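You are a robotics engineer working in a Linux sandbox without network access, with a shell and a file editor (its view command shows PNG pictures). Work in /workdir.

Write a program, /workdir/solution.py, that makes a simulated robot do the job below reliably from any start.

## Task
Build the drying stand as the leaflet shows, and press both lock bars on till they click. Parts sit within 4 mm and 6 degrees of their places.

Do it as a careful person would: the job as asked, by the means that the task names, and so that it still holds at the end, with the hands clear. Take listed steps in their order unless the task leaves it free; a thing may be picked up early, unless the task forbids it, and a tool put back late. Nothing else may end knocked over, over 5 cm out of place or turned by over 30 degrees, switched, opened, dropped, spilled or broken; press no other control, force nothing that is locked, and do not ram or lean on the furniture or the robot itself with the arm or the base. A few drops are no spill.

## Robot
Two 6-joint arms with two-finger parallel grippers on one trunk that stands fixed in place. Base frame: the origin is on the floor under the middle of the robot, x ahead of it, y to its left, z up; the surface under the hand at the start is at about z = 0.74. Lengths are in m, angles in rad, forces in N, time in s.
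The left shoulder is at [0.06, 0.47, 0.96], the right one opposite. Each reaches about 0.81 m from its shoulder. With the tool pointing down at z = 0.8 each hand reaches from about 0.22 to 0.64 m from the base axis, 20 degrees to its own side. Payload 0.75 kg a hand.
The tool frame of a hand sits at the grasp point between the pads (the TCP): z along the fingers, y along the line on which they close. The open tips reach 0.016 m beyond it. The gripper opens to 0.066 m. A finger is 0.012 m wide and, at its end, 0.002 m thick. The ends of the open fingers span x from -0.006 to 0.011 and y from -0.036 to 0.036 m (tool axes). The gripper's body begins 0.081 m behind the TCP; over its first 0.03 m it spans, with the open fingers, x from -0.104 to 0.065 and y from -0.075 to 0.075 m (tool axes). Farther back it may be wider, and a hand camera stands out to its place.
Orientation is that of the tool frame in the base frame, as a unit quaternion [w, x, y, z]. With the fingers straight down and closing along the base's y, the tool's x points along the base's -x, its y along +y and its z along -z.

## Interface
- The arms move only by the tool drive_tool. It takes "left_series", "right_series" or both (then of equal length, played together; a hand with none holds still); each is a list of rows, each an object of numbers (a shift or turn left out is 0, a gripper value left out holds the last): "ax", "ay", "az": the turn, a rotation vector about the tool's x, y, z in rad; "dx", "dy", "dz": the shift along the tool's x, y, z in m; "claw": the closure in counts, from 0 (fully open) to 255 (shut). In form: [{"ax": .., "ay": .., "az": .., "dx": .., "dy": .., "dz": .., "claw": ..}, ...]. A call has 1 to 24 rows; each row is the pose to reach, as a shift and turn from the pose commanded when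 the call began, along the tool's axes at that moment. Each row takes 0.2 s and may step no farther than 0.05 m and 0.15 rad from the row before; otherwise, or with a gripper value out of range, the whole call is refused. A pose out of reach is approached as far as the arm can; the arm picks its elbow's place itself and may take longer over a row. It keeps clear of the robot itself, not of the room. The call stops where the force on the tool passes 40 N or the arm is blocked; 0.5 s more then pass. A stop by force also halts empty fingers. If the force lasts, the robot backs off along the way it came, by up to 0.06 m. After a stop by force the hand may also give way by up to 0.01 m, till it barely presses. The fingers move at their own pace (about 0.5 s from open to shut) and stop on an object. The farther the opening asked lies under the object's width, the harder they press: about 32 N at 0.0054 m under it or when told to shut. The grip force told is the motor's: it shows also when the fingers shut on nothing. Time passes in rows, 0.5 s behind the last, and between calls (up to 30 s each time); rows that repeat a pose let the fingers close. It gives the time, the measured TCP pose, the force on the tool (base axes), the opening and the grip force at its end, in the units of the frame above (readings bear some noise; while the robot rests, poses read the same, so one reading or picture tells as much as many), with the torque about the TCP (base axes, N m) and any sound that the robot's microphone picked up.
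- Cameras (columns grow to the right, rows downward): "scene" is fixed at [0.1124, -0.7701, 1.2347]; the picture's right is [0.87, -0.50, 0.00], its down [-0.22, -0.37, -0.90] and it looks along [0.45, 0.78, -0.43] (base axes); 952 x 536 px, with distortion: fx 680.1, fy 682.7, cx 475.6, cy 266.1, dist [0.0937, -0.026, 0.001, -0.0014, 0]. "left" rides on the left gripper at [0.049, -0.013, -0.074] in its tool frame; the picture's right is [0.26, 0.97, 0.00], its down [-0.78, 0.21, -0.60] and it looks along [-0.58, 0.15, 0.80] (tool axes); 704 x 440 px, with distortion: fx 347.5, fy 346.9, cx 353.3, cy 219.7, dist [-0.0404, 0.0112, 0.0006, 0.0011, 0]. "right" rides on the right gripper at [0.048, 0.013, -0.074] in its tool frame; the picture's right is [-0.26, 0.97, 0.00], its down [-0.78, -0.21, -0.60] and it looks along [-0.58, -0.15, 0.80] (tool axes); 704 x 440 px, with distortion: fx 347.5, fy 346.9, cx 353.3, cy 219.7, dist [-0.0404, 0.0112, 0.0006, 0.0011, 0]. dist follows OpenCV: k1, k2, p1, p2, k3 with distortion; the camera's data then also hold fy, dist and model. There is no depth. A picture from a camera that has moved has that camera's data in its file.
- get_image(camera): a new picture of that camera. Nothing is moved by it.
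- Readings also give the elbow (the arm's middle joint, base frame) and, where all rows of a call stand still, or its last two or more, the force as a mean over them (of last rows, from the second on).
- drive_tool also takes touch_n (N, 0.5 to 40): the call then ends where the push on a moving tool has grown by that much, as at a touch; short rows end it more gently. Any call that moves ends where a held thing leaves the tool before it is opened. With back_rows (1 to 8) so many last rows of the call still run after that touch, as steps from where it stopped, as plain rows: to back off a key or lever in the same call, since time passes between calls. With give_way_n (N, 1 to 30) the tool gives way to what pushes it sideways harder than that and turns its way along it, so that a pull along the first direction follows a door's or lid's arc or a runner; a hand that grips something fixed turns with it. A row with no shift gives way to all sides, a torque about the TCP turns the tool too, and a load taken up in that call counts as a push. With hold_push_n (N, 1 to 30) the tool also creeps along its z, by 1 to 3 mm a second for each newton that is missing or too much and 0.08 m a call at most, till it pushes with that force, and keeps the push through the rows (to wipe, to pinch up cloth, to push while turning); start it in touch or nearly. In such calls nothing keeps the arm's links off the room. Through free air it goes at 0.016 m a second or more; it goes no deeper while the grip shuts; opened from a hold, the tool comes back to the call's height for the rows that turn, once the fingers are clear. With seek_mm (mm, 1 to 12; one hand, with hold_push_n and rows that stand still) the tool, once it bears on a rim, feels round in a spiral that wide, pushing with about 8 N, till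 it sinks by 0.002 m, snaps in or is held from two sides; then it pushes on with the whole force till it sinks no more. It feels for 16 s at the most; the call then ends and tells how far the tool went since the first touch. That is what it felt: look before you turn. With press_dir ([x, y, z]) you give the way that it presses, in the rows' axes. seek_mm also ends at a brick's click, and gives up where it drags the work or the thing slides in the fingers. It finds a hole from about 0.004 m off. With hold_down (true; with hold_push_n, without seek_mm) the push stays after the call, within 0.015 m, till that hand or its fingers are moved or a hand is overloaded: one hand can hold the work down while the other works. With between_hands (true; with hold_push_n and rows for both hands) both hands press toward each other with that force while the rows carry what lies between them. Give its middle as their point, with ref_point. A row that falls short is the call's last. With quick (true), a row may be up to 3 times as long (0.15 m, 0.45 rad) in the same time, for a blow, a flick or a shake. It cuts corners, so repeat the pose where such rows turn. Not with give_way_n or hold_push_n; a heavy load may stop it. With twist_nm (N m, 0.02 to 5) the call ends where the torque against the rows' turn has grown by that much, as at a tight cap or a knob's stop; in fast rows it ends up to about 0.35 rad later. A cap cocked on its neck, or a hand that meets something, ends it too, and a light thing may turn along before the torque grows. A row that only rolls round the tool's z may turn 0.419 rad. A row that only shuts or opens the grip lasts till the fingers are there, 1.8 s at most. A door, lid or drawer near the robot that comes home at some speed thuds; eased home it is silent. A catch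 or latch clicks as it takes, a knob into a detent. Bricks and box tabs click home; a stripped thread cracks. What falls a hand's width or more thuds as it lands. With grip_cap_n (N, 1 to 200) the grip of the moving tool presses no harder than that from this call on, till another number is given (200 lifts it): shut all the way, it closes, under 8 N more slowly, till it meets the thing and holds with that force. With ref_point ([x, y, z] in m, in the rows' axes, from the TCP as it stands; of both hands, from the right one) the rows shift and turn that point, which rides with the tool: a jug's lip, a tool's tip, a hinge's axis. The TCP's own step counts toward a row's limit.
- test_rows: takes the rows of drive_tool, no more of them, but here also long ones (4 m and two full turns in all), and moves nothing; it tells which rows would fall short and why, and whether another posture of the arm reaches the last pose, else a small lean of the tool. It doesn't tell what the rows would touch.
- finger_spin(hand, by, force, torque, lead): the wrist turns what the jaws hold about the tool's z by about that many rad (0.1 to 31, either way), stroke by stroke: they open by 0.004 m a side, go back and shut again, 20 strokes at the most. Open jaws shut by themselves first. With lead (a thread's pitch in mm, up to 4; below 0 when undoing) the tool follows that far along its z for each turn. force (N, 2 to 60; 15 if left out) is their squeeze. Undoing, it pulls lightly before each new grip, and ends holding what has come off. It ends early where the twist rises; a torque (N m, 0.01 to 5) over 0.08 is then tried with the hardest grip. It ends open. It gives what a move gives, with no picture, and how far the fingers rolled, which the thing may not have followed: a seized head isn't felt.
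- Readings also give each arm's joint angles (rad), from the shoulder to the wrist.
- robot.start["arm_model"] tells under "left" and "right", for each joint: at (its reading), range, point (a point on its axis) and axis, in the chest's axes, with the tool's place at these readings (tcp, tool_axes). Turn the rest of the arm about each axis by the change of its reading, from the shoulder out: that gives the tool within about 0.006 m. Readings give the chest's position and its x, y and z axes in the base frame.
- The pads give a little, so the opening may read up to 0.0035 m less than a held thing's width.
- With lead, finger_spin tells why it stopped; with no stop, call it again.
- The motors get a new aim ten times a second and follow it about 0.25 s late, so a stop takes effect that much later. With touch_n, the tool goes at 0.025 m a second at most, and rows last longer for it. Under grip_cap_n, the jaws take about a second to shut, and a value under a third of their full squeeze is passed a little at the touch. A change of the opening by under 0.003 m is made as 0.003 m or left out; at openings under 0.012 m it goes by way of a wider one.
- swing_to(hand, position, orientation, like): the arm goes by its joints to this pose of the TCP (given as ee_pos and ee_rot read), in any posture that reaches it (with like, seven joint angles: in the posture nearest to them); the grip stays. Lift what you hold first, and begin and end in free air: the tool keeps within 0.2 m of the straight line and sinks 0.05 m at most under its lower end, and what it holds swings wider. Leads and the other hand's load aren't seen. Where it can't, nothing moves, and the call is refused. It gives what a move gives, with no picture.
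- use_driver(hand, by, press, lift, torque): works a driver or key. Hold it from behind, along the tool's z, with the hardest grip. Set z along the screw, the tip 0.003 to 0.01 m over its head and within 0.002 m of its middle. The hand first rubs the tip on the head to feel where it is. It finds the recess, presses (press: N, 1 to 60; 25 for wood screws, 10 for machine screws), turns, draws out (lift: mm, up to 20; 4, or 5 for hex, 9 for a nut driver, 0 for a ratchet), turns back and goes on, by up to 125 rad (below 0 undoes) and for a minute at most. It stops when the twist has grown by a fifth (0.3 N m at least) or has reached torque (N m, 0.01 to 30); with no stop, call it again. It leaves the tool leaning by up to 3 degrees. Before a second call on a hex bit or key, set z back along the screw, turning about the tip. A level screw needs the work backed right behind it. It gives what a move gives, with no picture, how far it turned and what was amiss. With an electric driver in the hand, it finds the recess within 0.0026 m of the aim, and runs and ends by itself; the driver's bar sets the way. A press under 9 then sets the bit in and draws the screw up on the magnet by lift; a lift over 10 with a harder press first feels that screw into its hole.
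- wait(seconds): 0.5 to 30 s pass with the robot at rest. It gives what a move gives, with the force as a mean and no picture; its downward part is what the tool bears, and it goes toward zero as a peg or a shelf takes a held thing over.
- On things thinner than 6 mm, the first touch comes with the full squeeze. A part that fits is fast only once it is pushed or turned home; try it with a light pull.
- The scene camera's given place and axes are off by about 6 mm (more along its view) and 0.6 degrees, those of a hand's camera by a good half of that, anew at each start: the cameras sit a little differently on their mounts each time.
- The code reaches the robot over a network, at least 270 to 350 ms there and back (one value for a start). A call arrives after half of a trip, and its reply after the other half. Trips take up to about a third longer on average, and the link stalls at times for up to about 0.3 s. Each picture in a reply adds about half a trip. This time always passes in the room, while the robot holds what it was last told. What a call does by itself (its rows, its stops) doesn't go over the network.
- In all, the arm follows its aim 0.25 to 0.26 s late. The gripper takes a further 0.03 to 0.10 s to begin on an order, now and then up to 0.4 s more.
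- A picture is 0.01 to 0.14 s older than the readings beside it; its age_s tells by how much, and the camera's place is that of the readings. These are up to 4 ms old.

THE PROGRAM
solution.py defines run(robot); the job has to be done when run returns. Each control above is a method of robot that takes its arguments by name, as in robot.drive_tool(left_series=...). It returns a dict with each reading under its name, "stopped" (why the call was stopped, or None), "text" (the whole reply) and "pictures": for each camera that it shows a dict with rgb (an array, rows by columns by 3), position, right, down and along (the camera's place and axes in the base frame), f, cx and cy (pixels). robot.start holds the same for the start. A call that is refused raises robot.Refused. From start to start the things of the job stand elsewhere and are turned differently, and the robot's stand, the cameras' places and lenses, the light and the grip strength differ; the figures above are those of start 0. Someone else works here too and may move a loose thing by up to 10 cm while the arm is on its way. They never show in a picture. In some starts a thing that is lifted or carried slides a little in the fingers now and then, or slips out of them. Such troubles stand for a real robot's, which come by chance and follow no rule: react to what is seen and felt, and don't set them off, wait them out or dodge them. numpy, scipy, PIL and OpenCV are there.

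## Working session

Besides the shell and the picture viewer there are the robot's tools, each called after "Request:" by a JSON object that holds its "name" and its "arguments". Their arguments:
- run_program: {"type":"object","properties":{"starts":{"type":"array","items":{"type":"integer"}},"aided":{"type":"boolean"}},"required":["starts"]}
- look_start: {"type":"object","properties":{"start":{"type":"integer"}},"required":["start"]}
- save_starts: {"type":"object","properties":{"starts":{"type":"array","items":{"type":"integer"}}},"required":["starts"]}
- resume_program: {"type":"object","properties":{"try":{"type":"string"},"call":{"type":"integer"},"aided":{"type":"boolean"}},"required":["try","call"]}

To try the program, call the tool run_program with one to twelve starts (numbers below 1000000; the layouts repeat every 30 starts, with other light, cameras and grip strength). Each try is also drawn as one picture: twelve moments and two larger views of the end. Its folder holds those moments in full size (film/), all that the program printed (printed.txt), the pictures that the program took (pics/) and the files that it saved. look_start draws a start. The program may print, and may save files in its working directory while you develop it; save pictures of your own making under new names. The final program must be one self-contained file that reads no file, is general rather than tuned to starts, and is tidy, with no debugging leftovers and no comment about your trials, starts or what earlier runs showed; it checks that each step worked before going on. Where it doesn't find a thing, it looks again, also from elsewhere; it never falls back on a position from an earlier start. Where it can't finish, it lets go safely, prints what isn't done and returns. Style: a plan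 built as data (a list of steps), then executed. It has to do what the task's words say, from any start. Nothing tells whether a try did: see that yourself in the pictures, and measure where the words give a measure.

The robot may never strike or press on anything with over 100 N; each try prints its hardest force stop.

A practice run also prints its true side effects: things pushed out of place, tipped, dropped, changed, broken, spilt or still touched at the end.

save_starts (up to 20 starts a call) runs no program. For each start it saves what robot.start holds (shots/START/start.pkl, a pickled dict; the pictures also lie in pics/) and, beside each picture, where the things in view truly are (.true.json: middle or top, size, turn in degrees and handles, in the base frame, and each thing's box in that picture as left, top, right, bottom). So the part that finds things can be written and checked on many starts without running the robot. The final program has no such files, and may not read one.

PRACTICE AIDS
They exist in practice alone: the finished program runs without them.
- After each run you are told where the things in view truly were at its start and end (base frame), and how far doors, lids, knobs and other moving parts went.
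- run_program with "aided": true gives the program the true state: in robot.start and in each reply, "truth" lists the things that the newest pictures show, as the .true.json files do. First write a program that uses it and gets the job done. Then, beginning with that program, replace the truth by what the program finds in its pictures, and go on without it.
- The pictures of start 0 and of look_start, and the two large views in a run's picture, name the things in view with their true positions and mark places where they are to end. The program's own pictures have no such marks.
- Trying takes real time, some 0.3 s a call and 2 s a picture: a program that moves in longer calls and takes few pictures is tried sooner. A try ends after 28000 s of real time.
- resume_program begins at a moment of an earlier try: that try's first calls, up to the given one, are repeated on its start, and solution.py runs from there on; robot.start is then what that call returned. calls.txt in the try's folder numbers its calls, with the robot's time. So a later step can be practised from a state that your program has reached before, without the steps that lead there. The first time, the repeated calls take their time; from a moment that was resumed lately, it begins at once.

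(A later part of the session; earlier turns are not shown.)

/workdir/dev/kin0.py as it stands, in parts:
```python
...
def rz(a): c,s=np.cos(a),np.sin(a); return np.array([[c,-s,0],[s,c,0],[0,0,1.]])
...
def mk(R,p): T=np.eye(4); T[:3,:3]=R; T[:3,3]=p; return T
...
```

Request:
{"name": "run_program", "arguments": {"starts": [0,2,4,7], "aided": true}}

```text
start 0: the program ran to its end; ended at 167 s after 136 calls; force stops 0; side effects: none; picture: runs/004_start0/film.png
truly, at the start (base frame, m): bamboo stand base middle [0.583, -0.09, 0.758], turned -90.0 degrees; drip tray middle [0.418, -0.09, 0.76], turned -88.0 degrees; stand upright middle [0.425, -0.298, 0.752], turned 2.0 degrees; stand upright middle [0.621, -0.298, 0.752], turned 2.0 degrees; bamboo rail middle [0.503, 0.169, 0.756], turned 0.0 degrees; bamboo rail middle [0.503, 0.135, 0.756], turned 0.0 degrees; bamboo rail middle [0.503, 0.101, 0.756], turned 0.0 degrees; bamboo rail middle [0.503, 0.067, 0.756], turned 0.0 degrees; lock bar middle [0.418, 0.026, 0.753], turned -90.0 degrees; lock bar middle [0.418, -0.206, 0.753], turned -90.0 degrees; yellow t-shirt middle [0.571, 0.349, 0.772], its own corners (two of the hem, then the upper outer ends) [[0.492, 0.345, 0.741], [0.564, 0.353, 0.741], [0.62, 0.251, 0.741], [0.516, 0.426, 0.741]], the middle of its top edge [0.655, 0.327, 0.745], 20% lying open; stand parts board middle [0.523, -0.09, 0.748], turned -90.0 degrees
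truly, at the end (base frame, m): bamboo stand base middle [0.583, -0.09, 0.758], turned -90.0 degrees; drip tray middle [0.418, -0.09, 0.76], turned -88.0 degrees; stand upright middle [0.425, -0.298, 0.752], turned 2.0 degrees; stand upright middle [0.621, -0.298, 0.752], turned 2.0 degrees; bamboo rail middle [0.503, 0.169, 0.756], turned 0.0 degrees; bamboo rail middle [0.503, 0.135, 0.756], turned 0.0 degrees; bamboo rail middle [0.503, 0.101, 0.756], turned 0.0 degrees; bamboo rail middle [0.503, 0.067, 0.756], turned 0.0 degrees; lock bar middle [0.418, 0.026, 0.753], turned -90.0 degrees; lock bar middle [0.418, -0.206, 0.753], turned -90.0 degrees; yellow t-shirt middle [0.571, 0.349, 0.772], its own corners (two of the hem, then the upper outer ends) [[0.492, 0.345, 0.741], [0.564, 0.353, 0.741], [0.62, 0.251, 0.741], [0.516, 0.426, 0.741]], the middle of its top edge [0.655, 0.327, 0.745], 20% lying open; folded yellow t-shirt middle [0.598, 0.61, 0.771], turned -89.0 degrees
truly, parts that move: blue mailer right inner wall turns from 90 (shut) to 0 (open) degrees: 0 at the start, 0 to 0 on the way, 0 at the end

start 2: the program ran to its end; ended at 185 s after 136 calls; force stops 0; side effects: none; picture: runs/004_start2/film.png
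truly, at the start (base frame, m): bamboo stand base middle [0.483, -0.04, 0.758], turned -90.0 degrees; drip tray middle [0.318, -0.04, 0.76], turned -88.0 degrees; stand upright middle [0.326, -0.248, 0.752], turned 2.0 degrees; stand upright middle [0.522, -0.248, 0.752], turned 2.0 degrees; bamboo rail middle [0.403, 0.219, 0.756], turned 0.0 degrees; bamboo rail middle [0.403, 0.185, 0.756], turned 0.0 degrees; bamboo rail middle [0.403, 0.151, 0.756], turned 0.0 degrees; bamboo rail middle [0.403, 0.117, 0.756], turned 0.0 degrees; lock bar middle [0.318, 0.076, 0.753], turned -90.0 degrees; lock bar middle [0.318, -0.156, 0.753], turned -90.0 degrees; stand parts board middle [0.423, -0.04, 0.748], turned -90.0 degrees; yellow t-shirt middle [0.471, 0.4, 0.772], its own corners (two of the hem, then the upper outer ends) [[0.392, 0.395, 0.741], [0.464, 0.404, 0.741], [0.52, 0.301, 0.741], [0.416, 0.476, 0.741]], the middle of its top edge [0.555, 0.377, 0.745], 20% lying open
truly, at the end (base frame, m): bamboo stand base middle [0.483, -0.04, 0.758], turned -90.0 degrees; drip tray middle [0.318, -0.04, 0.76], turned -88.0 degrees; stand upright middle [0.326, -0.248, 0.752], turned 2.0 degrees; stand upright middle [0.522, -0.248, 0.752], turned 2.0 degrees; bamboo rail middle [0.403, 0.219, 0.756], turned 0.0 degrees; bamboo rail middle [0.403, 0.185, 0.756], turned 0.0 degrees; bamboo rail middle [0.403, 0.151, 0.756], turned 0.0 degrees; bamboo rail middle [0.403, 0.117, 0.756], turned 0.0 degrees; lock bar middle [0.318, 0.076, 0.753], turned -90.0 degrees; lock bar middle [0.318, -0.156, 0.753], turned -90.0 degrees; yellow t-shirt middle [0.471, 0.4, 0.772], its own corners (two of the hem, then the upper outer ends) [[0.392, 0.395, 0.741], [0.464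, 0.404, 0.741], [0.52, 0.301, 0.741], [0.416, 0.476, 0.741]], the middle of its top edge [0.555, 0.377, 0.745], 20% lying open

start 4: the program ran to its end; ended at 173 s after 136 calls; force stops 0; side effects: none; picture: runs/004_start4/film.png
truly, at the start (base frame, m): bamboo stand base middle [0.533, 0.06, 0.758], turned -90.0 degrees; drip tray middle [0.368, 0.06, 0.76], turned -88.0 degrees; stand upright middle [0.375, -0.148, 0.752], turned 2.0 degrees; stand upright middle [0.571, -0.148, 0.752], turned 2.0 degrees; bamboo rail middle [0.453, 0.319, 0.756], turned 0.0 degrees; bamboo rail middle [0.453, 0.285, 0.756], turned 0.0 degrees; bamboo rail middle [0.453, 0.251, 0.756], turned 0.0 degrees; bamboo rail middle [0.453, 0.217, 0.756], turned 0.0 degrees; lock bar middle [0.368, 0.176, 0.753], turned -90.0 degrees; lock bar middle [0.368, -0.056, 0.753], turned -90.0 degrees; stand parts board middle [0.473, 0.06, 0.748], turned -90.0 degrees; yellow t-shirt middle [0.521, 0.499, 0.772], its own corners (two of the hem, then the upper outer ends) [[0.442, 0.495, 0.741], [0.514, 0.503, 0.741], [0.57, 0.401, 0.741], [0.466, 0.576, 0.741]], the middle of its top edge [0.605, 0.477, 0.745], 20% lying open; blue mailer right front ear middle [0.509, -0.034, 0.541], turned to -0.0 degrees (shut 90.0, open 0.0)
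truly, at the end (base frame, m): bamboo stand base middle [0.533, 0.06, 0.758], turned -90.0 degrees; drip tray middle [0.368, 0.06, 0.76], turned -88.0 degrees; stand upright middle [0.375, -0.148, 0.752], turned 2.0 degrees; stand upright middle [0.571, -0.148, 0.752], turned 2.0 degrees; bamboo rail middle [0.453, 0.319, 0.756], turned 0.0 degrees; bamboo rail middle [0.453, 0.285, 0.756], turned 0.0 degrees; bamboo rail middle [0.453, 0.251, 0.756], turned 0.0 degrees; bamboo rail middle [0.453, 0.217, 0.756], turned 0.0 degrees; lock bar middle [0.368, 0.176, 0.753], turned -90.0 degrees; lock bar middle [0.368, -0.056, 0.753], turned -90.0 degrees; yellow t-shirt middle [0.521, 0.499, 0.772], its own corners (two of the hem, then the upper outer ends) [[0.442, 0.495, 0.741], [0.514, 0.503, 0.741], [0.57, 0.401, 0.741], [0.466, 0.576, 0.741]], the middle of its top edge [0.605, 0.477, 0.745], 20% lying open
truly, parts that move: blue mailer right front ear turns from 90 (shut) to 0 (open) degrees: -0 at the start, -0 to -0 on the way, -0 at the end; blue mailer right inner wall turns from 90 (shut) to 0 (open) degrees: 0 at the start, 0 to 0 on the way, 0 at the end; blue mailer right wall top turns from 90 (shut) to 0 (open) degrees: 0 at the start, 0 to 0 on the way, 0 at the end; blue mailer right outer wall turns from 90 (shut) to 0 (open) degrees: 0 at the start, 0 to 0 on the way, 0 at the end; blue mailer front wall turns from 90 (shut) to 0 (open) degrees: 0 at the start, 0 to 0 on the way, 0 at the end

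start 7: the program ran to its end; ended at 185 s after 136 calls; force stops 0; side effects: none; picture: runs/004_start7/film.png
truly, at the start (base frame, m): bamboo stand base middle [0.483, -0.14, 0.758], turned -90.0 degrees; drip tray middle [0.318, -0.14, 0.76], turned -88.0 degrees; stand upright middle [0.326, -0.348, 0.752], turned 2.0 degrees; stand upright middle [0.522, -0.348, 0.752], turned 2.0 degrees; bamboo rail middle [0.403, 0.119, 0.756], turned 0.0 degrees; bamboo rail middle [0.403, 0.085, 0.756], turned 0.0 degrees; bamboo rail middle [0.403, 0.051, 0.756], turned 0.0 degrees; bamboo rail middle [0.403, 0.017, 0.756], turned 0.0 degrees; lock bar middle [0.318, -0.024, 0.753], turned -90.0 degrees; lock bar middle [0.318, -0.256, 0.753], turned -90.0 degrees; stand parts board middle [0.423, -0.14, 0.748], turned -90.0 degrees; yellow t-shirt middle [0.471, 0.3, 0.772], its own corners (two of the hem, then the upper outer ends) [[0.392, 0.295, 0.741], [0.464, 0.304, 0.741], [0.52, 0.201, 0.741], [0.416, 0.376, 0.741]], the middle of its top edge [0.555, 0.277, 0.745], 20% lying open
truly, at the end (base frame, m): bamboo stand base middle [0.483, -0.14, 0.758], turned -90.0 degrees; drip tray middle [0.318, -0.14, 0.76], turned -88.0 degrees; stand upright middle [0.326, -0.348, 0.752], turned 2.0 degrees; stand upright middle [0.522, -0.348, 0.752], turned 2.0 degrees; bamboo rail middle [0.403, 0.119, 0.756], turned 0.0 degrees; bamboo rail middle [0.403, 0.085, 0.756], turned 0.0 degrees; bamboo rail middle [0.403, 0.051, 0.756], turned 0.0 degrees; bamboo rail middle [0.403, 0.017, 0.756], turned 0.0 degrees; lock bar middle [0.318, -0.024, 0.753], turned -90.0 degrees; lock bar middle [0.318, -0.256, 0.753], turned -90.0 degrees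; yellow t-shirt middle [0.471, 0.3, 0.772], its own corners (two of the hem, then the upper outer ends) [[0.392, 0.295, 0.741], [0.464, 0.304, 0.741], [0.52, 0.201, 0.741], [0.416, 0.376, 0.741]], the middle of its top edge [0.555, 0.277, 0.745], 20% lying open; folded yellow t-shirt middle [0.498, 0.561, 0.771], turned -89.0 degrees; folded yellow t-shirt middle [0.508, 0.565, 0.75], turned -91.0 degrees
```

```bash
cd /workdir; ls runs runs/*start2; grep real runs/*/printed.txt | cut -c1-100; head -24 runs/*start2/printed.txt
```

```text
runs:
003_start0
004_start0
004_start2
004_start4
004_start7

runs/004_start2:
calls.txt
film
film.png
log.pkl
pics
printed.txt
solution.py
runs/004_start0/printed.txt: real 1798075611.4029758 184.5636043548584                              
runs/004_start2/printed.txt: real 1798075614.003673 189.3172528743744                               
runs/004_start4/printed.txt: real 1798075612.9130201 190.5106122493744                              
runs/004_start7/printed.txt: real 1798075611.4125805 194.2846610546112                              
right None [ 0.782  0.749  0.945 -0.572  1.464 -2.787] [ 0.002  0.008  0.011  0.007 -0.001 -0.002] 7.3
right None [ 0.376  0.168  2.082  0.515  0.903 -2.339] [ 0.003  0.022  0.004  0.002 -0.002 -0.008] 11.7
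right None [ 0.005  0.241  1.744  0.367  1.039 -2.067] [ 0.     0.005  0.012 -0.002 -0.001  0.001] 15.3
right None [ 1.038  0.664  1.205  0.017  1.003 -2.056] [ 0.004  0.006  0.015 -0.003  0.002 -0.003] 19.5
right None [ 1.29   0.267  1.854 -0.739  0.872 -1.493] [-0.002  0.028  0.001  0.004  0.004 -0.004] 23.4
right None [ 0.643  0.904  0.79   0.179  1.449 -1.349] [-0.001  0.007  0.015 -0.004 -0.004 -0.002] 27.8
right None [ 0.769  0.3    1.452 -0.17   1.16  -1.223] [-0.003  0.032 -0.002  0.001  0.006 -0.   ] 31.7
right None [ 0.897  0.55   1.287  0.268  1.237 -1.068] [ 0.002  0.003  0.019 -0.004 -0.007 -0.004] 35.2
right None [ 1.12   0.188  1.546 -0.15   1.435 -0.521] [-0.003  0.028 -0.     0.005 -0.004 -0.01 ] 38.7
right None [ 0.807  0.808  0.853 -0.021  1.505 -0.355] [-0.002  0.009  0.014 -0.003 -0.001 -0.001] 42.6
right None [ 0.592  0.157  1.926  0.119  1.294 -0.338] [ 0.005  0.023  0.001 -0.004  0.001 -0.001] 47.0
right None [ 1.109  0.203  1.741 -0.247  1.411 -0.336] [-0.004  0.003  0.013  0.008 -0.003 -0.004] 50.6
right None [ 1.076  0.196  1.628 -0.266  1.751 -0.224] [ 0.001  0.012  0.013  0.004 -0.006 -0.003] 54.1
right None [1.071 0.632 1.137 0.25  1.265 0.44 ] [ 0.001  0.005  0.017 -0.002  0.006 -0.009] 57.7
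right None [0.605 0.31  1.417 0.    1.409 0.584] [-0.001  0.032 -0.003  0.002  0.003 -0.005] 61.3
right None [ 1.375  0.301  1.908 -0.481  1.204  0.664] [-0.003  0.013 -0.002  0.006  0.004 -0.003] 65.1
right None [0.521 0.184 1.658 0.545 1.473 0.714] [ 0.003  0.025  0.012 -0.006 -0.003  0.   ] 69.5
right None [ 1.237e+00  9.080e-01  5.980e-01 -1.000e-03  1.621e+00  8.710e-01] [ 0.002  0.008  0.015  0.003  0.    -0.005] 74.0
right None [ 0.927  0.901  0.744 -0.096  1.414  1.211] [ 0.002  0.031  0.003  0.     0.005 -0.003] 77.4
right None [0.969 0.423 1.636 0.025 1.16  1.471] [-0.002  0.031 -0.001 -0.004  0.006 -0.   ] 81.5
right None [ 1.024  0.59   1.334 -0.039  1.422  1.777] [-0.001  0.005  0.017  0.006 -0.008 -0.005] 85.2
right None [ 1.118e+00  7.390e-01  9.320e-01 -2.000e-03  1.473e+00  2.004e+00] [ 0.003  0.006  0.016 -0.001 -0.005 -0.004] 88.8
left None [ 0.97   0.529  0.979 -0.119  1.513 -2.853] [-0.003  0.007  0.016  0.002 -0.002  0.001] 96.5
left None [ 1.237  0.044  2.072 -0.854  0.299 -2.499] [-0.     0.022  0.001  0.001  0.008  0.005] 101.0
```

```bash
cd /workdir && mkdir -p dev/data && for s in 0 2 4 7; do cp runs/004_start$s/log.pkl dev/data/cal$s.pkl; done; cat > dev/mont.py <<'EOF'
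import numpy as np, cv2
def mont(ims,path,cols=3,scale=1.0,labels=None):
    ims=[cv2.resize(np.ascontiguousarray(i),None,fx=scale,fy=scale,interpolation=cv2.INTER_AREA if scale<1 else cv2.INTER_CUBIC) for i in ims]
    h=max(i.shape[0] for i in ims); w=max(i.shape[1] for i in ims)
    rows=(len(ims)+cols-1)//cols
    W=np.zeros((rows*h,cols*w,3),np.uint8)
    for k,i in enumerate(ims):
        y,x=(k//cols)*h,(k%cols)*w
        W[y:y+i.shape[0],x:x+i.shape[1]]=i
        cv2.putText(W,str(labels[k] if labels else k),(x+4,y+18),cv2.FONT_HERSHEY_SIMPLEX,0.55,(255,255,0),2)
    cv2.imwrite(path,W[:,:,::-1])
EOF
cd dev; python3 -c "
import pickle
from mont import *
d=pickle.load(open('data/cal2.pkl','rb'))
mont([l['pic']['rgb'] for l in d['log'][:24]],'v.png',4,0.6)
"
```

```text
(no output)
```

View /workdir/dev/v.png

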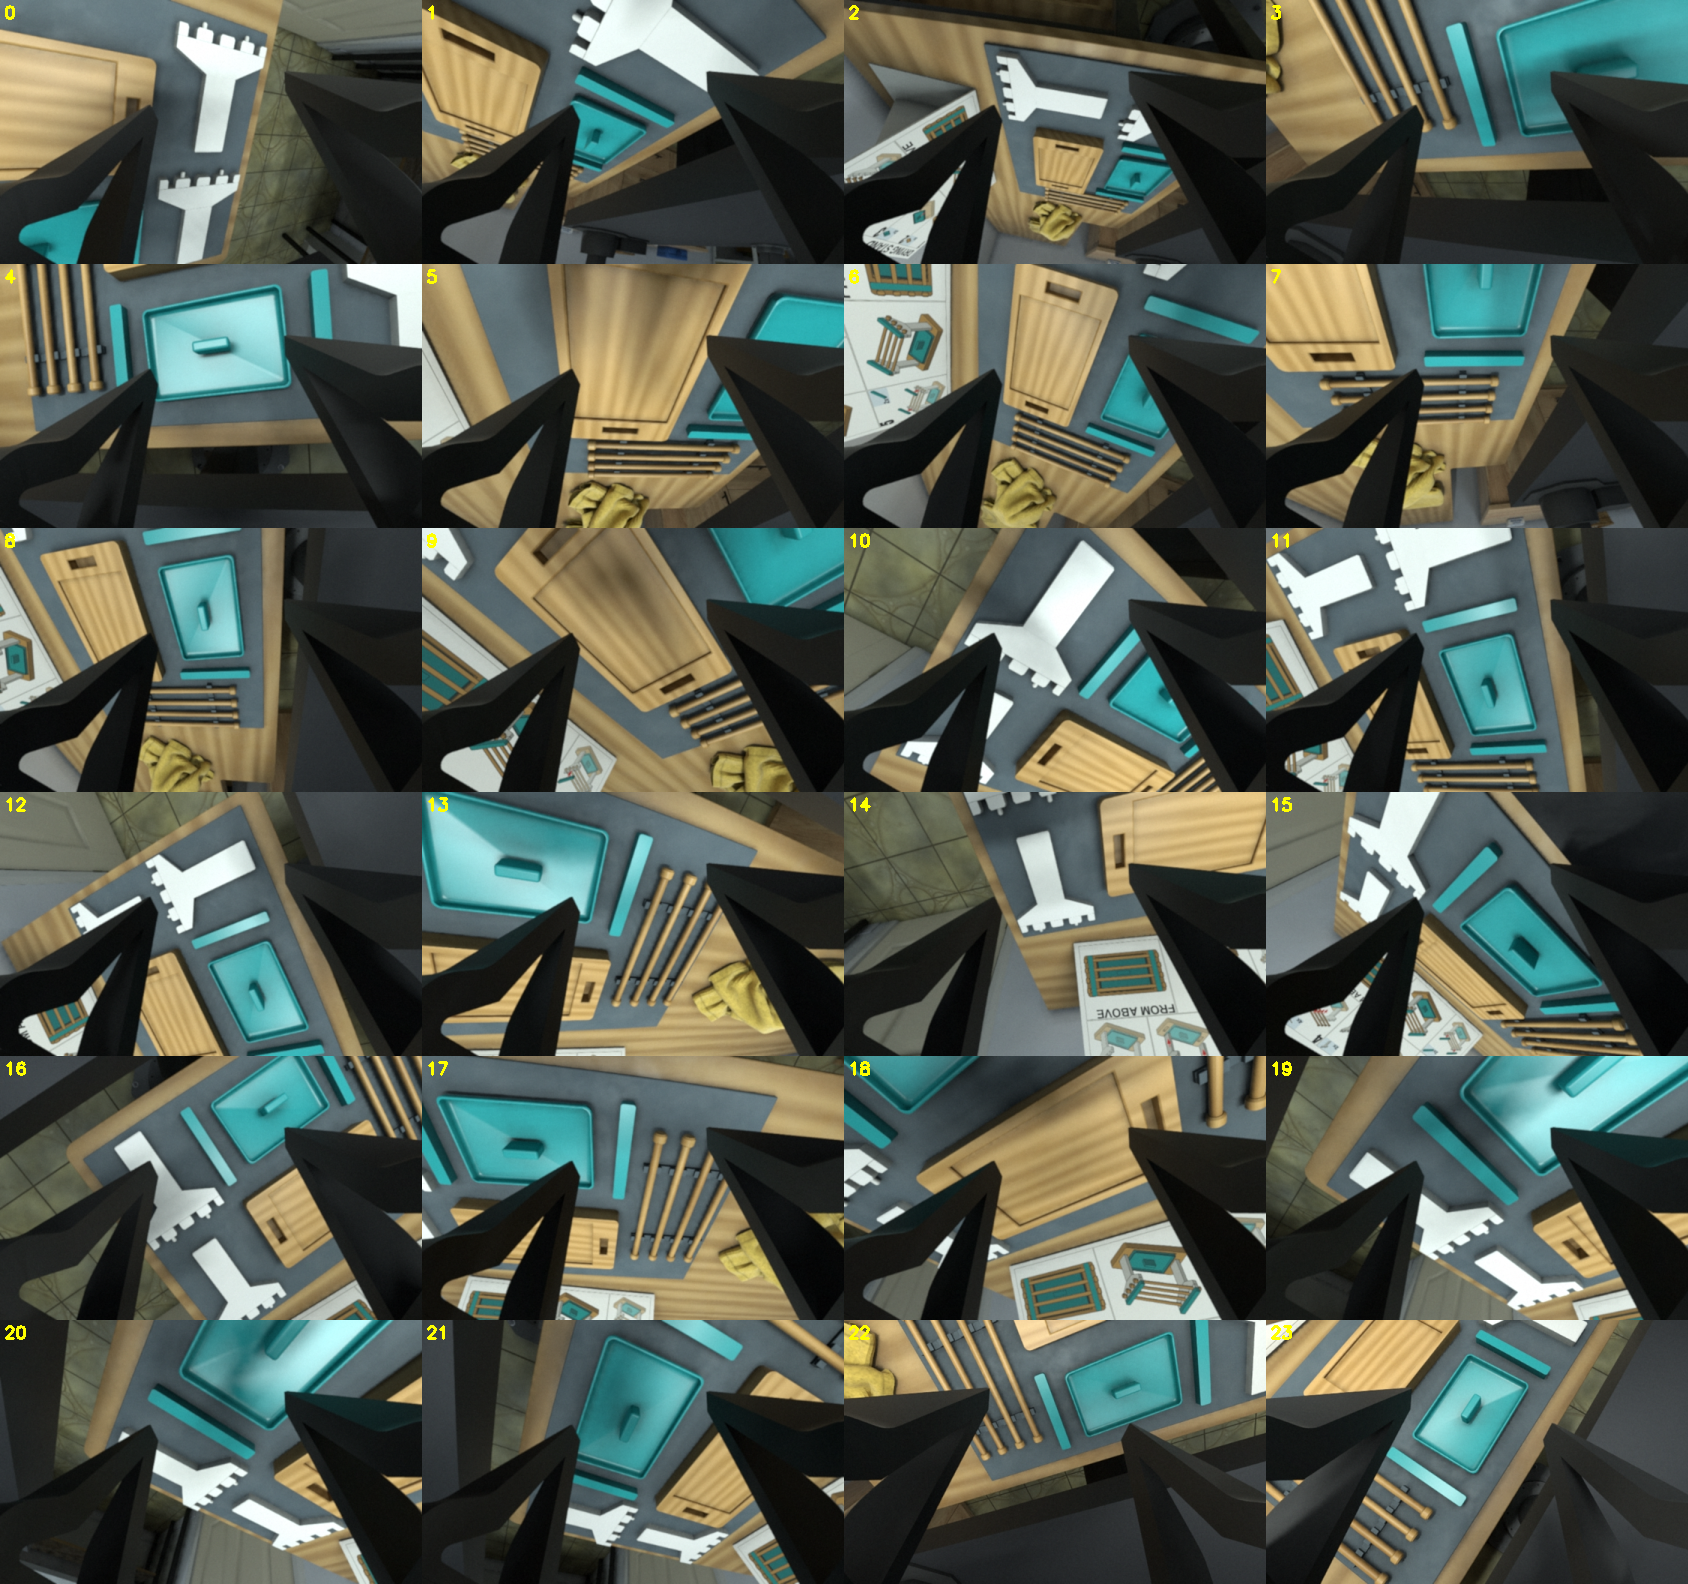

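```bash
cd /workdir/dev && cat > v0.py <<'EOF'
from kin0 import *
import cv2
from mont import mont
from scipy.ndimage import map_coordinates
from scipy.optimize import least_squares
def camT(p):
    R=np.array([p['right'],p['down'],p['along']]).T
    u,s,vt=np.linalg.svd(R); return mk(u@vt,p['position'])
def proj(p,T,X):
    c=(X-T[:3,3])@T[:3,:3]; z=np.maximum(c[...,2],1e-3); x=c[...,0]/z; y=c[...,1]/z
    k1,k2,p1,p2,k3=p['dist']; r=np.minimum(x*x+y*y,2.0); g=1+r*(k1+r*k2)
    return np.stack([p['f']*(x*g+2*p1*x*y+p2*(r+2*x*x))+p['cx'],p['fy']*(y*g+p1*(r+2*y*y)+2*p2*x*y)+p['cy']],-1)
def rect(a,b,z,cx=0,cy=0): return np.array([[cx-a/2,cy-b/2,z],[cx+a/2,cy-b/2,z],[cx+a/2,cy+b/2,z],[cx-a/2,cy+b/2,z]])
def things(d):
    th={}
    for x in d['start']['truth']: th[(x['name'],tuple(x['centre']))]=x
    return list(th.values())
def rough(th):
    out=[]
    for t in th:
        if 'yaw' not in t: continue
        R=rz(np.radians(t['yaw'])); c=np.array([*t['centre'][:2],0])
        n=t['name']; P=[]
        if 'base' in n: P=[('wood',rect(.24,.132,.77))]
        if 'tray' in n: P=[('teal',rect(.16,.11,.756))]
        if 'lock' in n: P=[('teal',rect(.016,.13,.76))]
        if 'rail' in n: P=[('wood',rect(.244,.011,.756))]
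        if 'board' in n: P=[('board',rect(.56,.39,.746))]
        if 'upright' in n: P=[('white',np.array([[x,y,.758] for x,y in [(-.0825,-.022),(.025,-.022),(.055,-.065),(.076,-.065),(.076,.065),(.055,.065),(.025,.022),(-.0825,.022)]]))]
        out+=[(k,p@R.T+c) for k,p in P]
    return out
def dense(P,step=0.004):
    return np.concatenate([np.linspace(a,b,max(2,int(np.linalg.norm(a-b)/step)),endpoint=False) for a,b in zip(P,np.roll(P,-1,0))])
def draw(p,T,polys):
    im=p['rgb'].copy()
    for k,P in polys:
        for u in proj(p,T,dense(P)):
            if abs(u).max()<2000: cv2.circle(im,(int(u[0]*8),int(u[1]*8)),6,(255,0,0),-1,cv2.LINE_AA,3)
    return im
if __name__=='__main__':
    ims=[]
    for s in (0,2,4,7):
        d=pickle.load(open(f'data/cal{s}.pkl','rb')); M=rough(things(d))
        for i in (4,12,30): p=d['log'][i]['pic']; ims.append(draw(p,camT(p),M))
    mont(ims,'v.png',3,0.75)
EOF
python3 v0.py
```

```text
(no output)
```

View /workdir/dev/v.png

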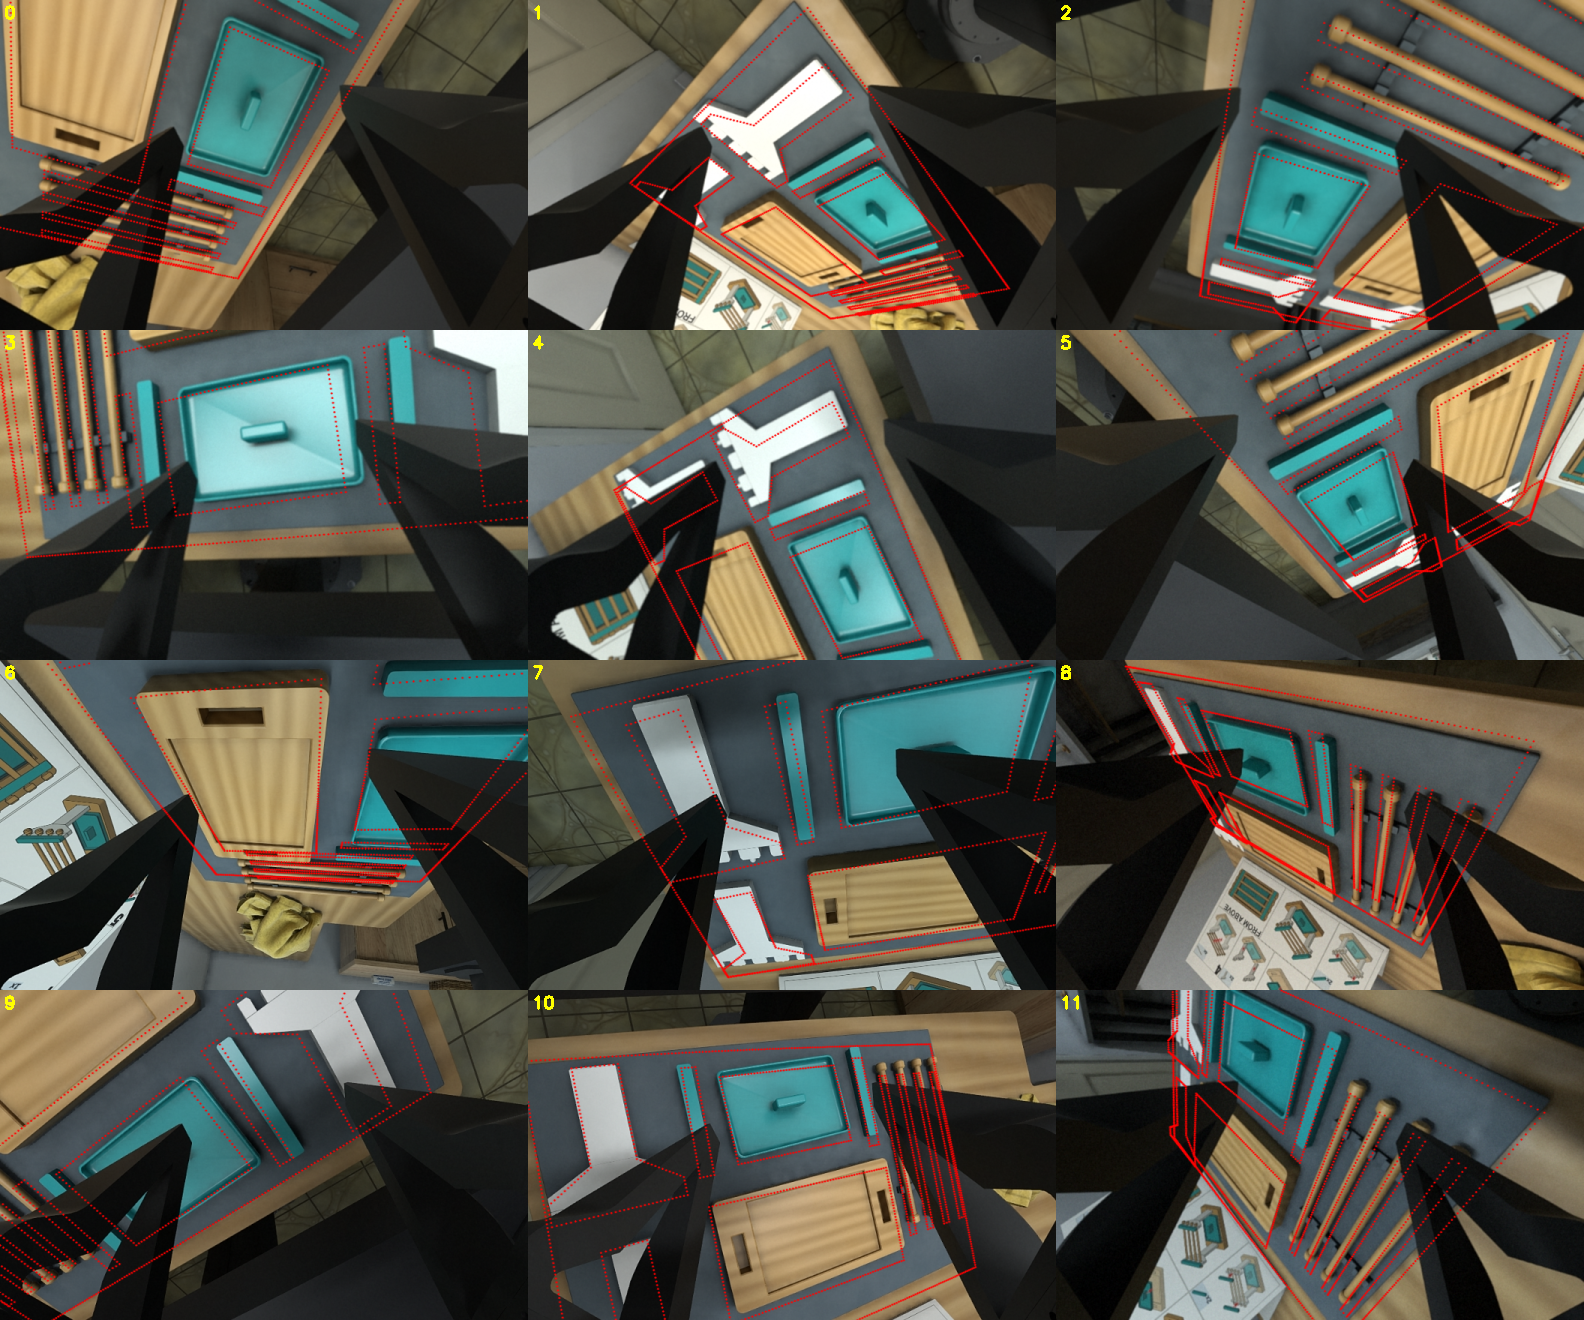

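```bash
cd /workdir/dev && cat > v1.py <<'EOF'
from v0 import *
def sig(x): return 1/(1+np.exp(-np.clip(x,-30,30)))
def classes(rgb):
    f=cv2.GaussianBlur(rgb.astype(np.float32),(0,0),0.8); R,G,B=f[...,0],f[...,1],f[...,2]
    teal=sig(((G-R)/(G+15)-0.24)/0.03)
    wood=sig(((R-B)/(R+15)-0.25)/0.04)*sig(((R-G)/(R+15)-0.07)/0.02)
    mn=f.min(-1); mx=f.max(-1)
    white=sig((mn-135)/8)*sig((0.15-(mx-mn)/(mx+1))/0.02)
    dark=sig((48-mx)/4)
    return dict(teal=teal,wood=wood,white=white,dark=dark)
def pert(T,x,c):
    R=Rot.from_rotvec(x[3:]).as_matrix(); return mk(R@T[:3,:3],c+R@(T[:3,3]-c)+x[:3])
def render(p,T,M,sc=1):
    out={k:np.zeros(p['rgb'].shape[:2],np.uint8) for k in('teal','wood','white','board')}
    for k,P in M:
        zs=np.linspace(0.746,P[0,2],6) if k!='board' and np.linalg.norm(P[1]-P[2])>0.012 else [P[0,2]]
        for z in zs:
            Q=dense(P,0.02); Q[:,2]=z
            Q=Q[((Q-T[:3,3])@T[:3,2])>0.02]
            if len(Q)>2: cv2.fillPoly(out[k],[(np.clip(proj(p,T,Q),-3000,3000)*16).astype(np.int32)],255,cv2.LINE_8,4)
    return out
def coarse(p,T0,M,c):
    C=classes(p['rgb']); H,W=p['rgb'].shape[:2]
    P=[];K=[];S=[]
    for k,Q in M:
        if k=='board': continue
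        D=dense(Q,0.006); t=np.roll(D,-1,0)-D; t/=np.linalg.norm(t,axis=1)[:,None]; n=np.cross(t,[0,0,1])
        o=D+n*0.005; o[:,2]=np.where(((T0[:3,3]-D)*n).sum(1)>0,0.746,D[:,2])
        P+=[D-n*0.004,o]; K+=[['teal','wood','white'].index(k)]*2*len(D); S+=[1]*len(D)+[-1]*len(D)
    P=np.concatenate(P);K=np.array(K);S=np.array(S)
    u=proj(p,T0,P); ok=(u[:,0]>-40)&(u[:,0]<W+40)&(u[:,1]>-40)&(u[:,1]<H+40); P,K,S=P[ok],K[ok],S[ok]
    rng=np.random.default_rng(0); x=np.zeros(6); cov=np.diag([.006]*3+[.045]*3)**2
    for s in (5,4,3,3,2,2,2,1.5,1.5,1.5):
        maps=np.stack([cv2.GaussianBlur(C[k],(0,0),s) for k in ('teal','wood','white')]); maps[:,0]=0;maps[:,-1]=0;maps[:,:,0]=0;maps[:,:,-1]=0
        u0=proj(p,pert(T0,x,c),P); J=np.stack([(proj(p,pert(T0,x+e*1e-4,c),P)-u0)/1e-4 for e in np.eye(6)],-1)
        d=rng.multivariate_normal(np.zeros(6),cov,3000 if s==5 else 600)
        u=(u0[None]+np.einsum('nij,kj->kni',J,d)).round().astype(int)
        sc=(maps[K[None],np.clip(u[...,1],0,H-1),np.clip(u[...,0],0,W-1)]*S).sum(1)-0.5*(((x+d)/np.array([.008]*3+[.05]*3))**2).sum(1)
        b=d[np.argsort(-sc)[:30]]; x=x+b[:10].mean(0); cov=np.cov(b.T)*1.3
    return pert(T0,x,c),x
def rectify(p,T,F,ext,res=0.00025):
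    xs=np.arange(ext[0],ext[1],res); ys=np.arange(ext[2],ext[3],res)
    X=np.stack([*np.meshgrid(xs,ys),np.zeros((len(ys),len(xs)))],-1)@F[:3,:3].T+F[:3,3]
    u=proj(p,T,X).astype(np.float32)
    return cv2.remap(p['rgb'],u[...,0],u[...,1],cv2.INTER_CUBIC)
if __name__=='__main__':
    ims=[]
    for s in (0,2,4,7):
        d=pickle.load(open(f'data/cal{s}.pkl','rb')); M=rough(things(d))
        res=[]
        for i,l in enumerate(d['log'][:-1]):
            p=l['pic']; T,x=coarse(p,camT(p),M,np.array(l['r2'][l['hand']+'_ee_pos'])); res.append(T)
            if s==2: print(i,l['hand'],(x[:3]*1000).round(1),np.degrees(x[3:]).round(1),np.degrees(x[3:]@l['cmd'][:3,:3]).round(1),l['q'].round(2))
            if i in (4,12,30): ims.append(draw(p,T,M))
        pickle.dump(res,open(f'data/coarse{s}.pkl','wb'))
    mont(ims,'v.png',3,0.6)
EOF
time python3 v1.py
```

```text
0 right [2.9 9.2 2.7] [ 1.7 -0.4  1.4] [ 1.5  1.6 -0.4] [ 0.78  0.75  0.95 -0.57  1.46 -2.79]
1 right [3.3 3.8 0.8] [ 0.  -3.1  0.2] [ 1.9  2.1 -1.4] [ 0.38  0.17  2.08  0.52  0.9  -2.34]
2 right [-0.2 -3.5  3.5] [-0.3 -3.2  0.1] [ 2.8  1.2 -1.1] [ 0.    0.24  1.74  0.37  1.04 -2.07]
3 right [ 0.7 10.5  7.6] [ 1.1 -1.7  1. ] [ 1.3  1.4 -1.3] [ 1.04  0.66  1.21  0.02  1.   -2.06]
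4 right [-10.   13.2   2. ] [ 1.3 -0.9  1.5] [ 1.9  1.  -0.6] [ 1.29  0.27  1.85 -0.74  0.87 -1.49]
5 right [ 2.8  5.5 10.3] [-1.2 -2.6  0.4] [ 1.8  2.1 -0.6] [ 0.64  0.9   0.79  0.18  1.45 -1.35]
6 right [-1.   7.5  5.5] [ 0.9 -2.3  1.1] [ 2.6 -0.  -0.9] [ 0.77  0.3   1.45 -0.17  1.16 -1.22]
7 right [3.7 5.5 5.9] [ 0.6 -1.9  0.9] [ 1.7  0.1 -1.4] [ 0.9   0.55  1.29  0.27  1.24 -1.07]
8 right [-2.4  7.7  3.3] [ 1.6 -1.6  1.2] [ 1.8 -1.6 -0.9] [ 1.12  0.19  1.55 -0.15  1.43 -0.52]
9 right [0.7 6.3 3.2] [ 0.6 -1.9  1.1] [ 1.6 -1.3 -1. ] [ 0.81  0.81  0.85 -0.02  1.51 -0.35]
10 right [3.4 4.  4.6] [ 0.1 -1.7  1.2] [ 1.5 -1.  -1.1] [ 0.59  0.16  1.93  0.12  1.29 -0.34]
11 right [0.8 6.9 5.7] [ 1.6 -0.2  1.6] [ 0.6 -1.8 -1.3] [ 1.11  0.2   1.74 -0.25  1.41 -0.34]
12 right [-3.8  4.1 -2. ] [ 2.4 -1.9  1.9] [ 1.8 -3.  -0.7] [ 1.08  0.2   1.63 -0.27  1.75 -0.22]
13 right [-5.   5.3  2.8] [ 1.5 -2.   0.2] [-0.2 -2.4 -0.9] [1.07 0.63 1.14 0.25 1.27 0.44]
14 right [-6.1 -8.2  3.5] [ 3.3 -3.2  2.4] [-3.3 -3.2 -2.4] [0.6  0.31 1.42 0.   1.41 0.58]
15 right [-8.1 11.5 -0.5] [ 0.8 -0.7  1.6] [ 0.1 -1.7 -0.9] [ 1.37  0.3   1.91 -0.48  1.2   0.66]
16 right [-0.5  1.7  0.1] [ 0.5 -2.4  0.3] [-0.7 -1.9 -1.4] [0.52 0.18 1.66 0.55 1.47 0.71]
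17 right [-8.7  7.8 -1.5] [ 1.6 -2.2  0.6] [-0.7 -2.7 -0.6] [ 1.24  0.91  0.6  -0.    1.62  0.87]
18 right [-2.7  8.1  2.9] [ 0.9 -1.4  0.6] [-1.3 -1.1 -0.5] [ 0.93  0.9   0.74 -0.1   1.41  1.21]
19 right [-4.9  6.5  2. ] [ 1.5 -1.7  1.5] [-2.1 -0.8 -1.5] [0.97 0.42 1.64 0.03 1.16 1.47]
20 right [-5.2  7.1 -0.9] [ 1.5 -1.7  1.4] [-2.4 -0.5 -1.1] [ 1.02  0.59  1.33 -0.04  1.42  1.78]
21 right [-8.6  7.6  0.2] [ 1.8 -2.1  1.2] [-2.8  0.1 -1.2] [ 1.12  0.74  0.93 -0.    1.47  2.  ]
22 left [-4.3 -5.9  2.7] [-1.8 -1.   3.4] [-0.3  1.6 -3.6] [ 0.97  0.53  0.98 -0.12  1.51 -2.85]
23 left [-8.8 -2.6  2.4] [-3.7  2.7  1.5] [-1.   2.  -4.3] [ 1.24  0.04  2.07 -0.85  0.3  -2.5 ]
24 left [-6.4 -4.6  0.5] [-4.3  0.8  1.7] [-1.9  0.7 -4.3] [ 1.58  0.5   1.36 -0.83  1.45 -2.3 ]
25 left [ 0.1 -5.5  0.3] [-1.6 -0.   3. ] [-1.5  0.  -3. ] [ 0.91  0.52  1.41 -0.04  1.2  -2.24]
26 left [-3.5 -3.5  1.9] [-3.3 -0.2  2.9] [-2.   0.7 -3.9] [ 1.08  0.23  1.58 -0.33  1.15 -2.15]
27 left [-9.3 -2.  -1.6] [-4.7  1.   1.7] [-2.   1.2 -4.5] [ 1.45  0.06  1.93 -0.84  1.02 -1.99]
28 left [-6.4 -6.   2.7] [-3.2 -1.   2.7] [-1.9 -0.4 -3.8] [ 1.27  0.98  0.67 -0.44  1.61 -1.52]
29 left [-3.9 -3.6  1.6] [-2.1 -0.8  4.1] [-2.1 -0.3 -4.1] [ 0.94  0.46  1.13 -0.02  1.48 -1.5 ]
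30 left [-5.4 -7.2  2.7] [-2.5 -0.2  4. ] [-1.8 -0.3 -4.3] [ 0.9   0.01  2.17 -0.07  0.62 -1.31]
31 left [-5.2 -8.7  5.8] [-1.8  0.1  4.4] [-1.  -1.4 -4.4] [ 1.16  0.88  0.82  0.02  1.25 -0.59]
32 left [-1.5 -5.6 -3.1] [ 1.3 -1.3  3.4] [-0.5 -1.5 -3.5] [ 0.68  0.8   0.84  0.42  1.98 -0.17]
33 left [-4.7 -5.   1. ] [-3.7 -1.1  3.2] [ 1.4 -1.9 -4.4] [ 1.49  0.9   0.6  -0.38  1.87  0.51]
34 left [-3.3 -2.8 -2.4] [ 1.6 -0.8  3.6] [ 1.  -2.2 -3.3] [0.61 0.56 1.37 0.66 1.5  0.68]
35 left [ 1.  -2.3  4.6] [-0.5  1.5  4.1] [ 1.2  0.3 -4.2] [0.8  0.3  1.85 0.58 0.85 1.01]
36 left [-5.7 -4.4 -2.8] [-3.  -2.1  2.9] [ 1.7 -1.5 -4. ] [ 1.36  0.73  1.12 -0.3   1.62  1.03]
37 left [ 0.2 -5.2  0.1] [ 0.6 -0.3  4.1] [ 1.3 -0.  -4. ] [0.88 0.88 0.7  0.34 1.86 1.14]
38 left [-5.2  0.3  3.8] [-0.8  0.3  3.8] [ 2.7 -0.  -2.8] [0.61 0.5  1.49 0.97 0.7  1.46]
39 left [-0.7 -0.5  1.6] [-0.3  2.1  3.3] [ 1.5  0.2 -3.6] [0.44 0.41 1.62 1.15 0.75 1.85]
40 left [1.5 0.3 1.9] [-1.4  1.5  4.3] [ 0.8  1.2 -4.6] [0.73 0.13 2.   0.64 0.62 2.13]
41 left [ 2.5 -1.3  2.6] [-1.3  1.4  4.5] [ 0.4  1.5 -4.6] [0.84 0.36 1.58 0.33 0.99 2.2 ]
42 left [-1.9 -3.5  3.3] [-2.6  1.2  3.8] [ 0.5  1.6 -4.5] [ 1.03  0.2   1.91 -0.03  0.59  2.57]
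43 left [-5.5 -2.5  6. ] [-4.3  2.4  1.5] [ 0.2  2.4 -4.5] [ 1.16  0.41  1.63 -0.79  0.49  2.93]
real	1m12.003s
user	1m5.392s
sys	0m6.755s
```

View /workdir/dev/v.png

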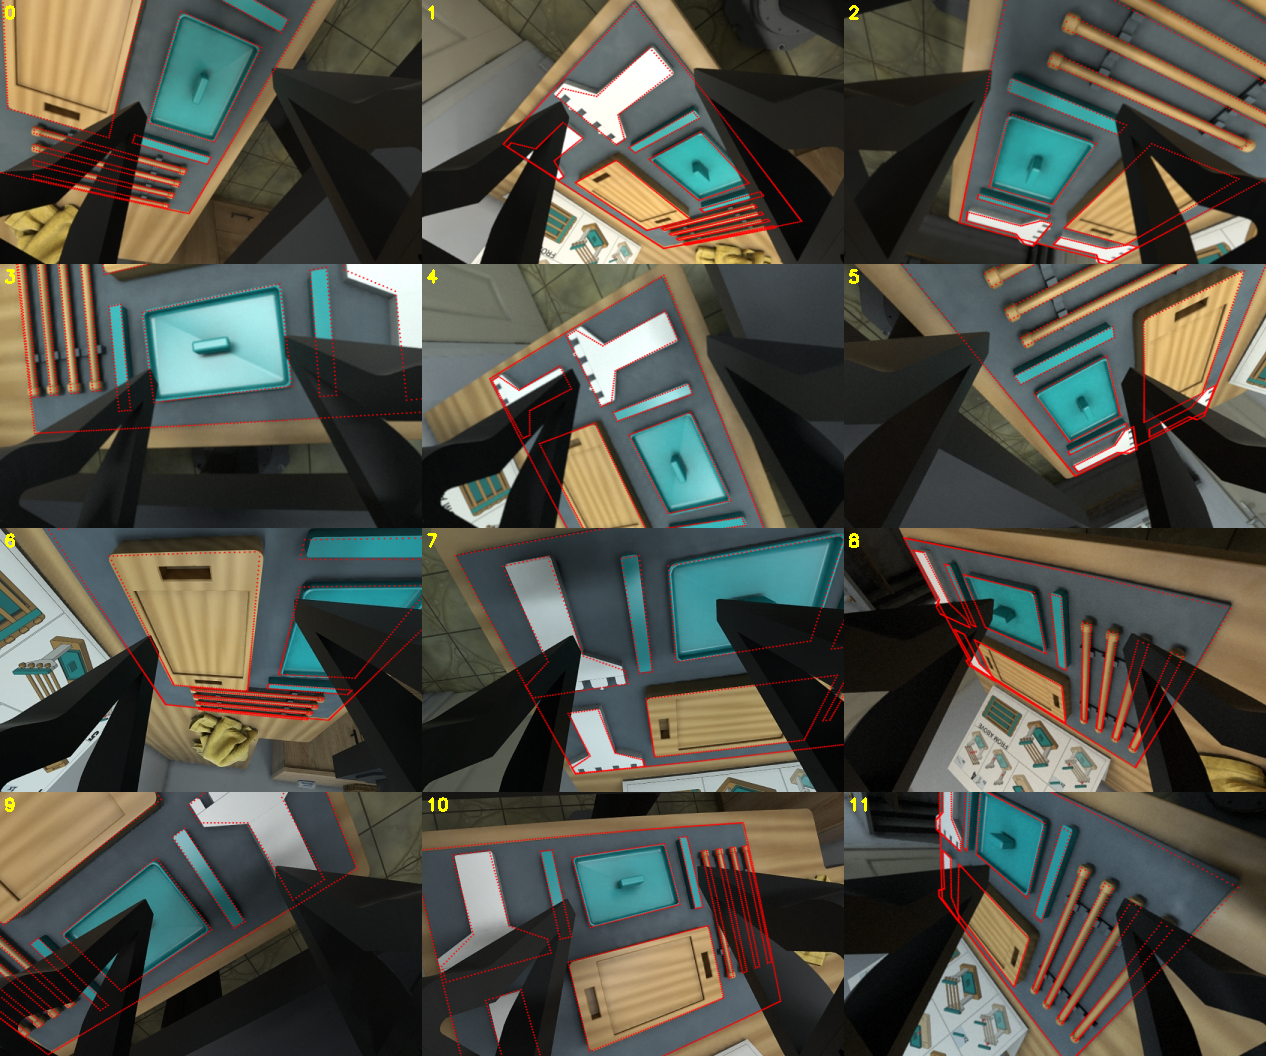

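```bash
cd /workdir/dev && cat > g1.py <<'EOF'
from v1 import *
def stack(name,z,ext,res,maxd=0.3,n=14):
    c=[]
    for s in (0,2,4,7):
        d=pickle.load(open(f'data/cal{s}.pkl','rb')); Ts=pickle.load(open(f'data/coarse{s}.pkl','rb'))
        for t in things(d):
            if name not in t['name']: continue
            F=mk(rz(np.radians(t['yaw'])),[*t['centre'][:2],z])
            for l,T in zip(d['log'],Ts):
                v=T[:3,3]-F[:3,3]; dist=np.linalg.norm(v)
                if v[2]/dist<0.8: continue
                im=rectify(l['pic'],T,F,ext,res*8)
                if (im.max(-1)<35).mean()>0.12: continue
                c.append((dist/(v[2]/dist),l['pic'],T,F))
    c.sort(key=lambda x:x[0]); print(name,len(c))
    ims=[rectify(p,T,F,ext,res) for _,p,T,F in c[:n]]
    ref=np.median(ims,0).astype(np.uint8); out=[]
    g=lambda i:cv2.cvtColor(i,cv2.COLOR_RGB2GRAY).astype(np.float32)
    for im in ims:
        try:
            _,W=cv2.findTransformECC(g(ref),g(im),np.eye(2,3,dtype=np.float32),cv2.MOTION_AFFINE,(3,30,1e-5),cv2.erode((im.max(-1)>35).astype(np.uint8),np.ones((9,9))),5)
            out.append(cv2.warpAffine(im,W,im.shape[1::-1],flags=cv2.INTER_LINEAR+cv2.WARP_INVERSE_MAP))
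        except: pass
    im=np.median(out,0).astype(np.uint8)
    for x in np.arange(np.ceil(ext[0]*100),ext[1]*100):
        u=int(round((x/100-ext[0])/res)); im[::4,min(u,im.shape[1]-1)]=(255,0,0); cv2.putText(im,f'{int(x)*10}',(u-10,10),0,0.35,(255,255,0))
    for y in np.arange(np.ceil(ext[2]*100),ext[3]*100):
        u=int(round((y/100-ext[2])/res)); im[min(u,im.shape[0]-1),::4]=(255,0,0); cv2.putText(im,f'{int(y)*10}',(0,u+3),0,0.35,(255,255,0))
    return im
a=stack('upright',.758,(-.09,.09,-.072,.072),0.0002,n=6)
b=stack('base',.77,(-.0,.13,-.072,.072),0.0002)
c=stack('tray',.774,(-.09,.09,-.062,.062),0.0002)
d=stack('rail',.756,(-.13,0,-.02,.02),0.0002)
mont([a,b,c,d],'v.png',2)
EOF
python3 g1.py
```

```text
upright 28
base 11
tray 30
rail 85
```

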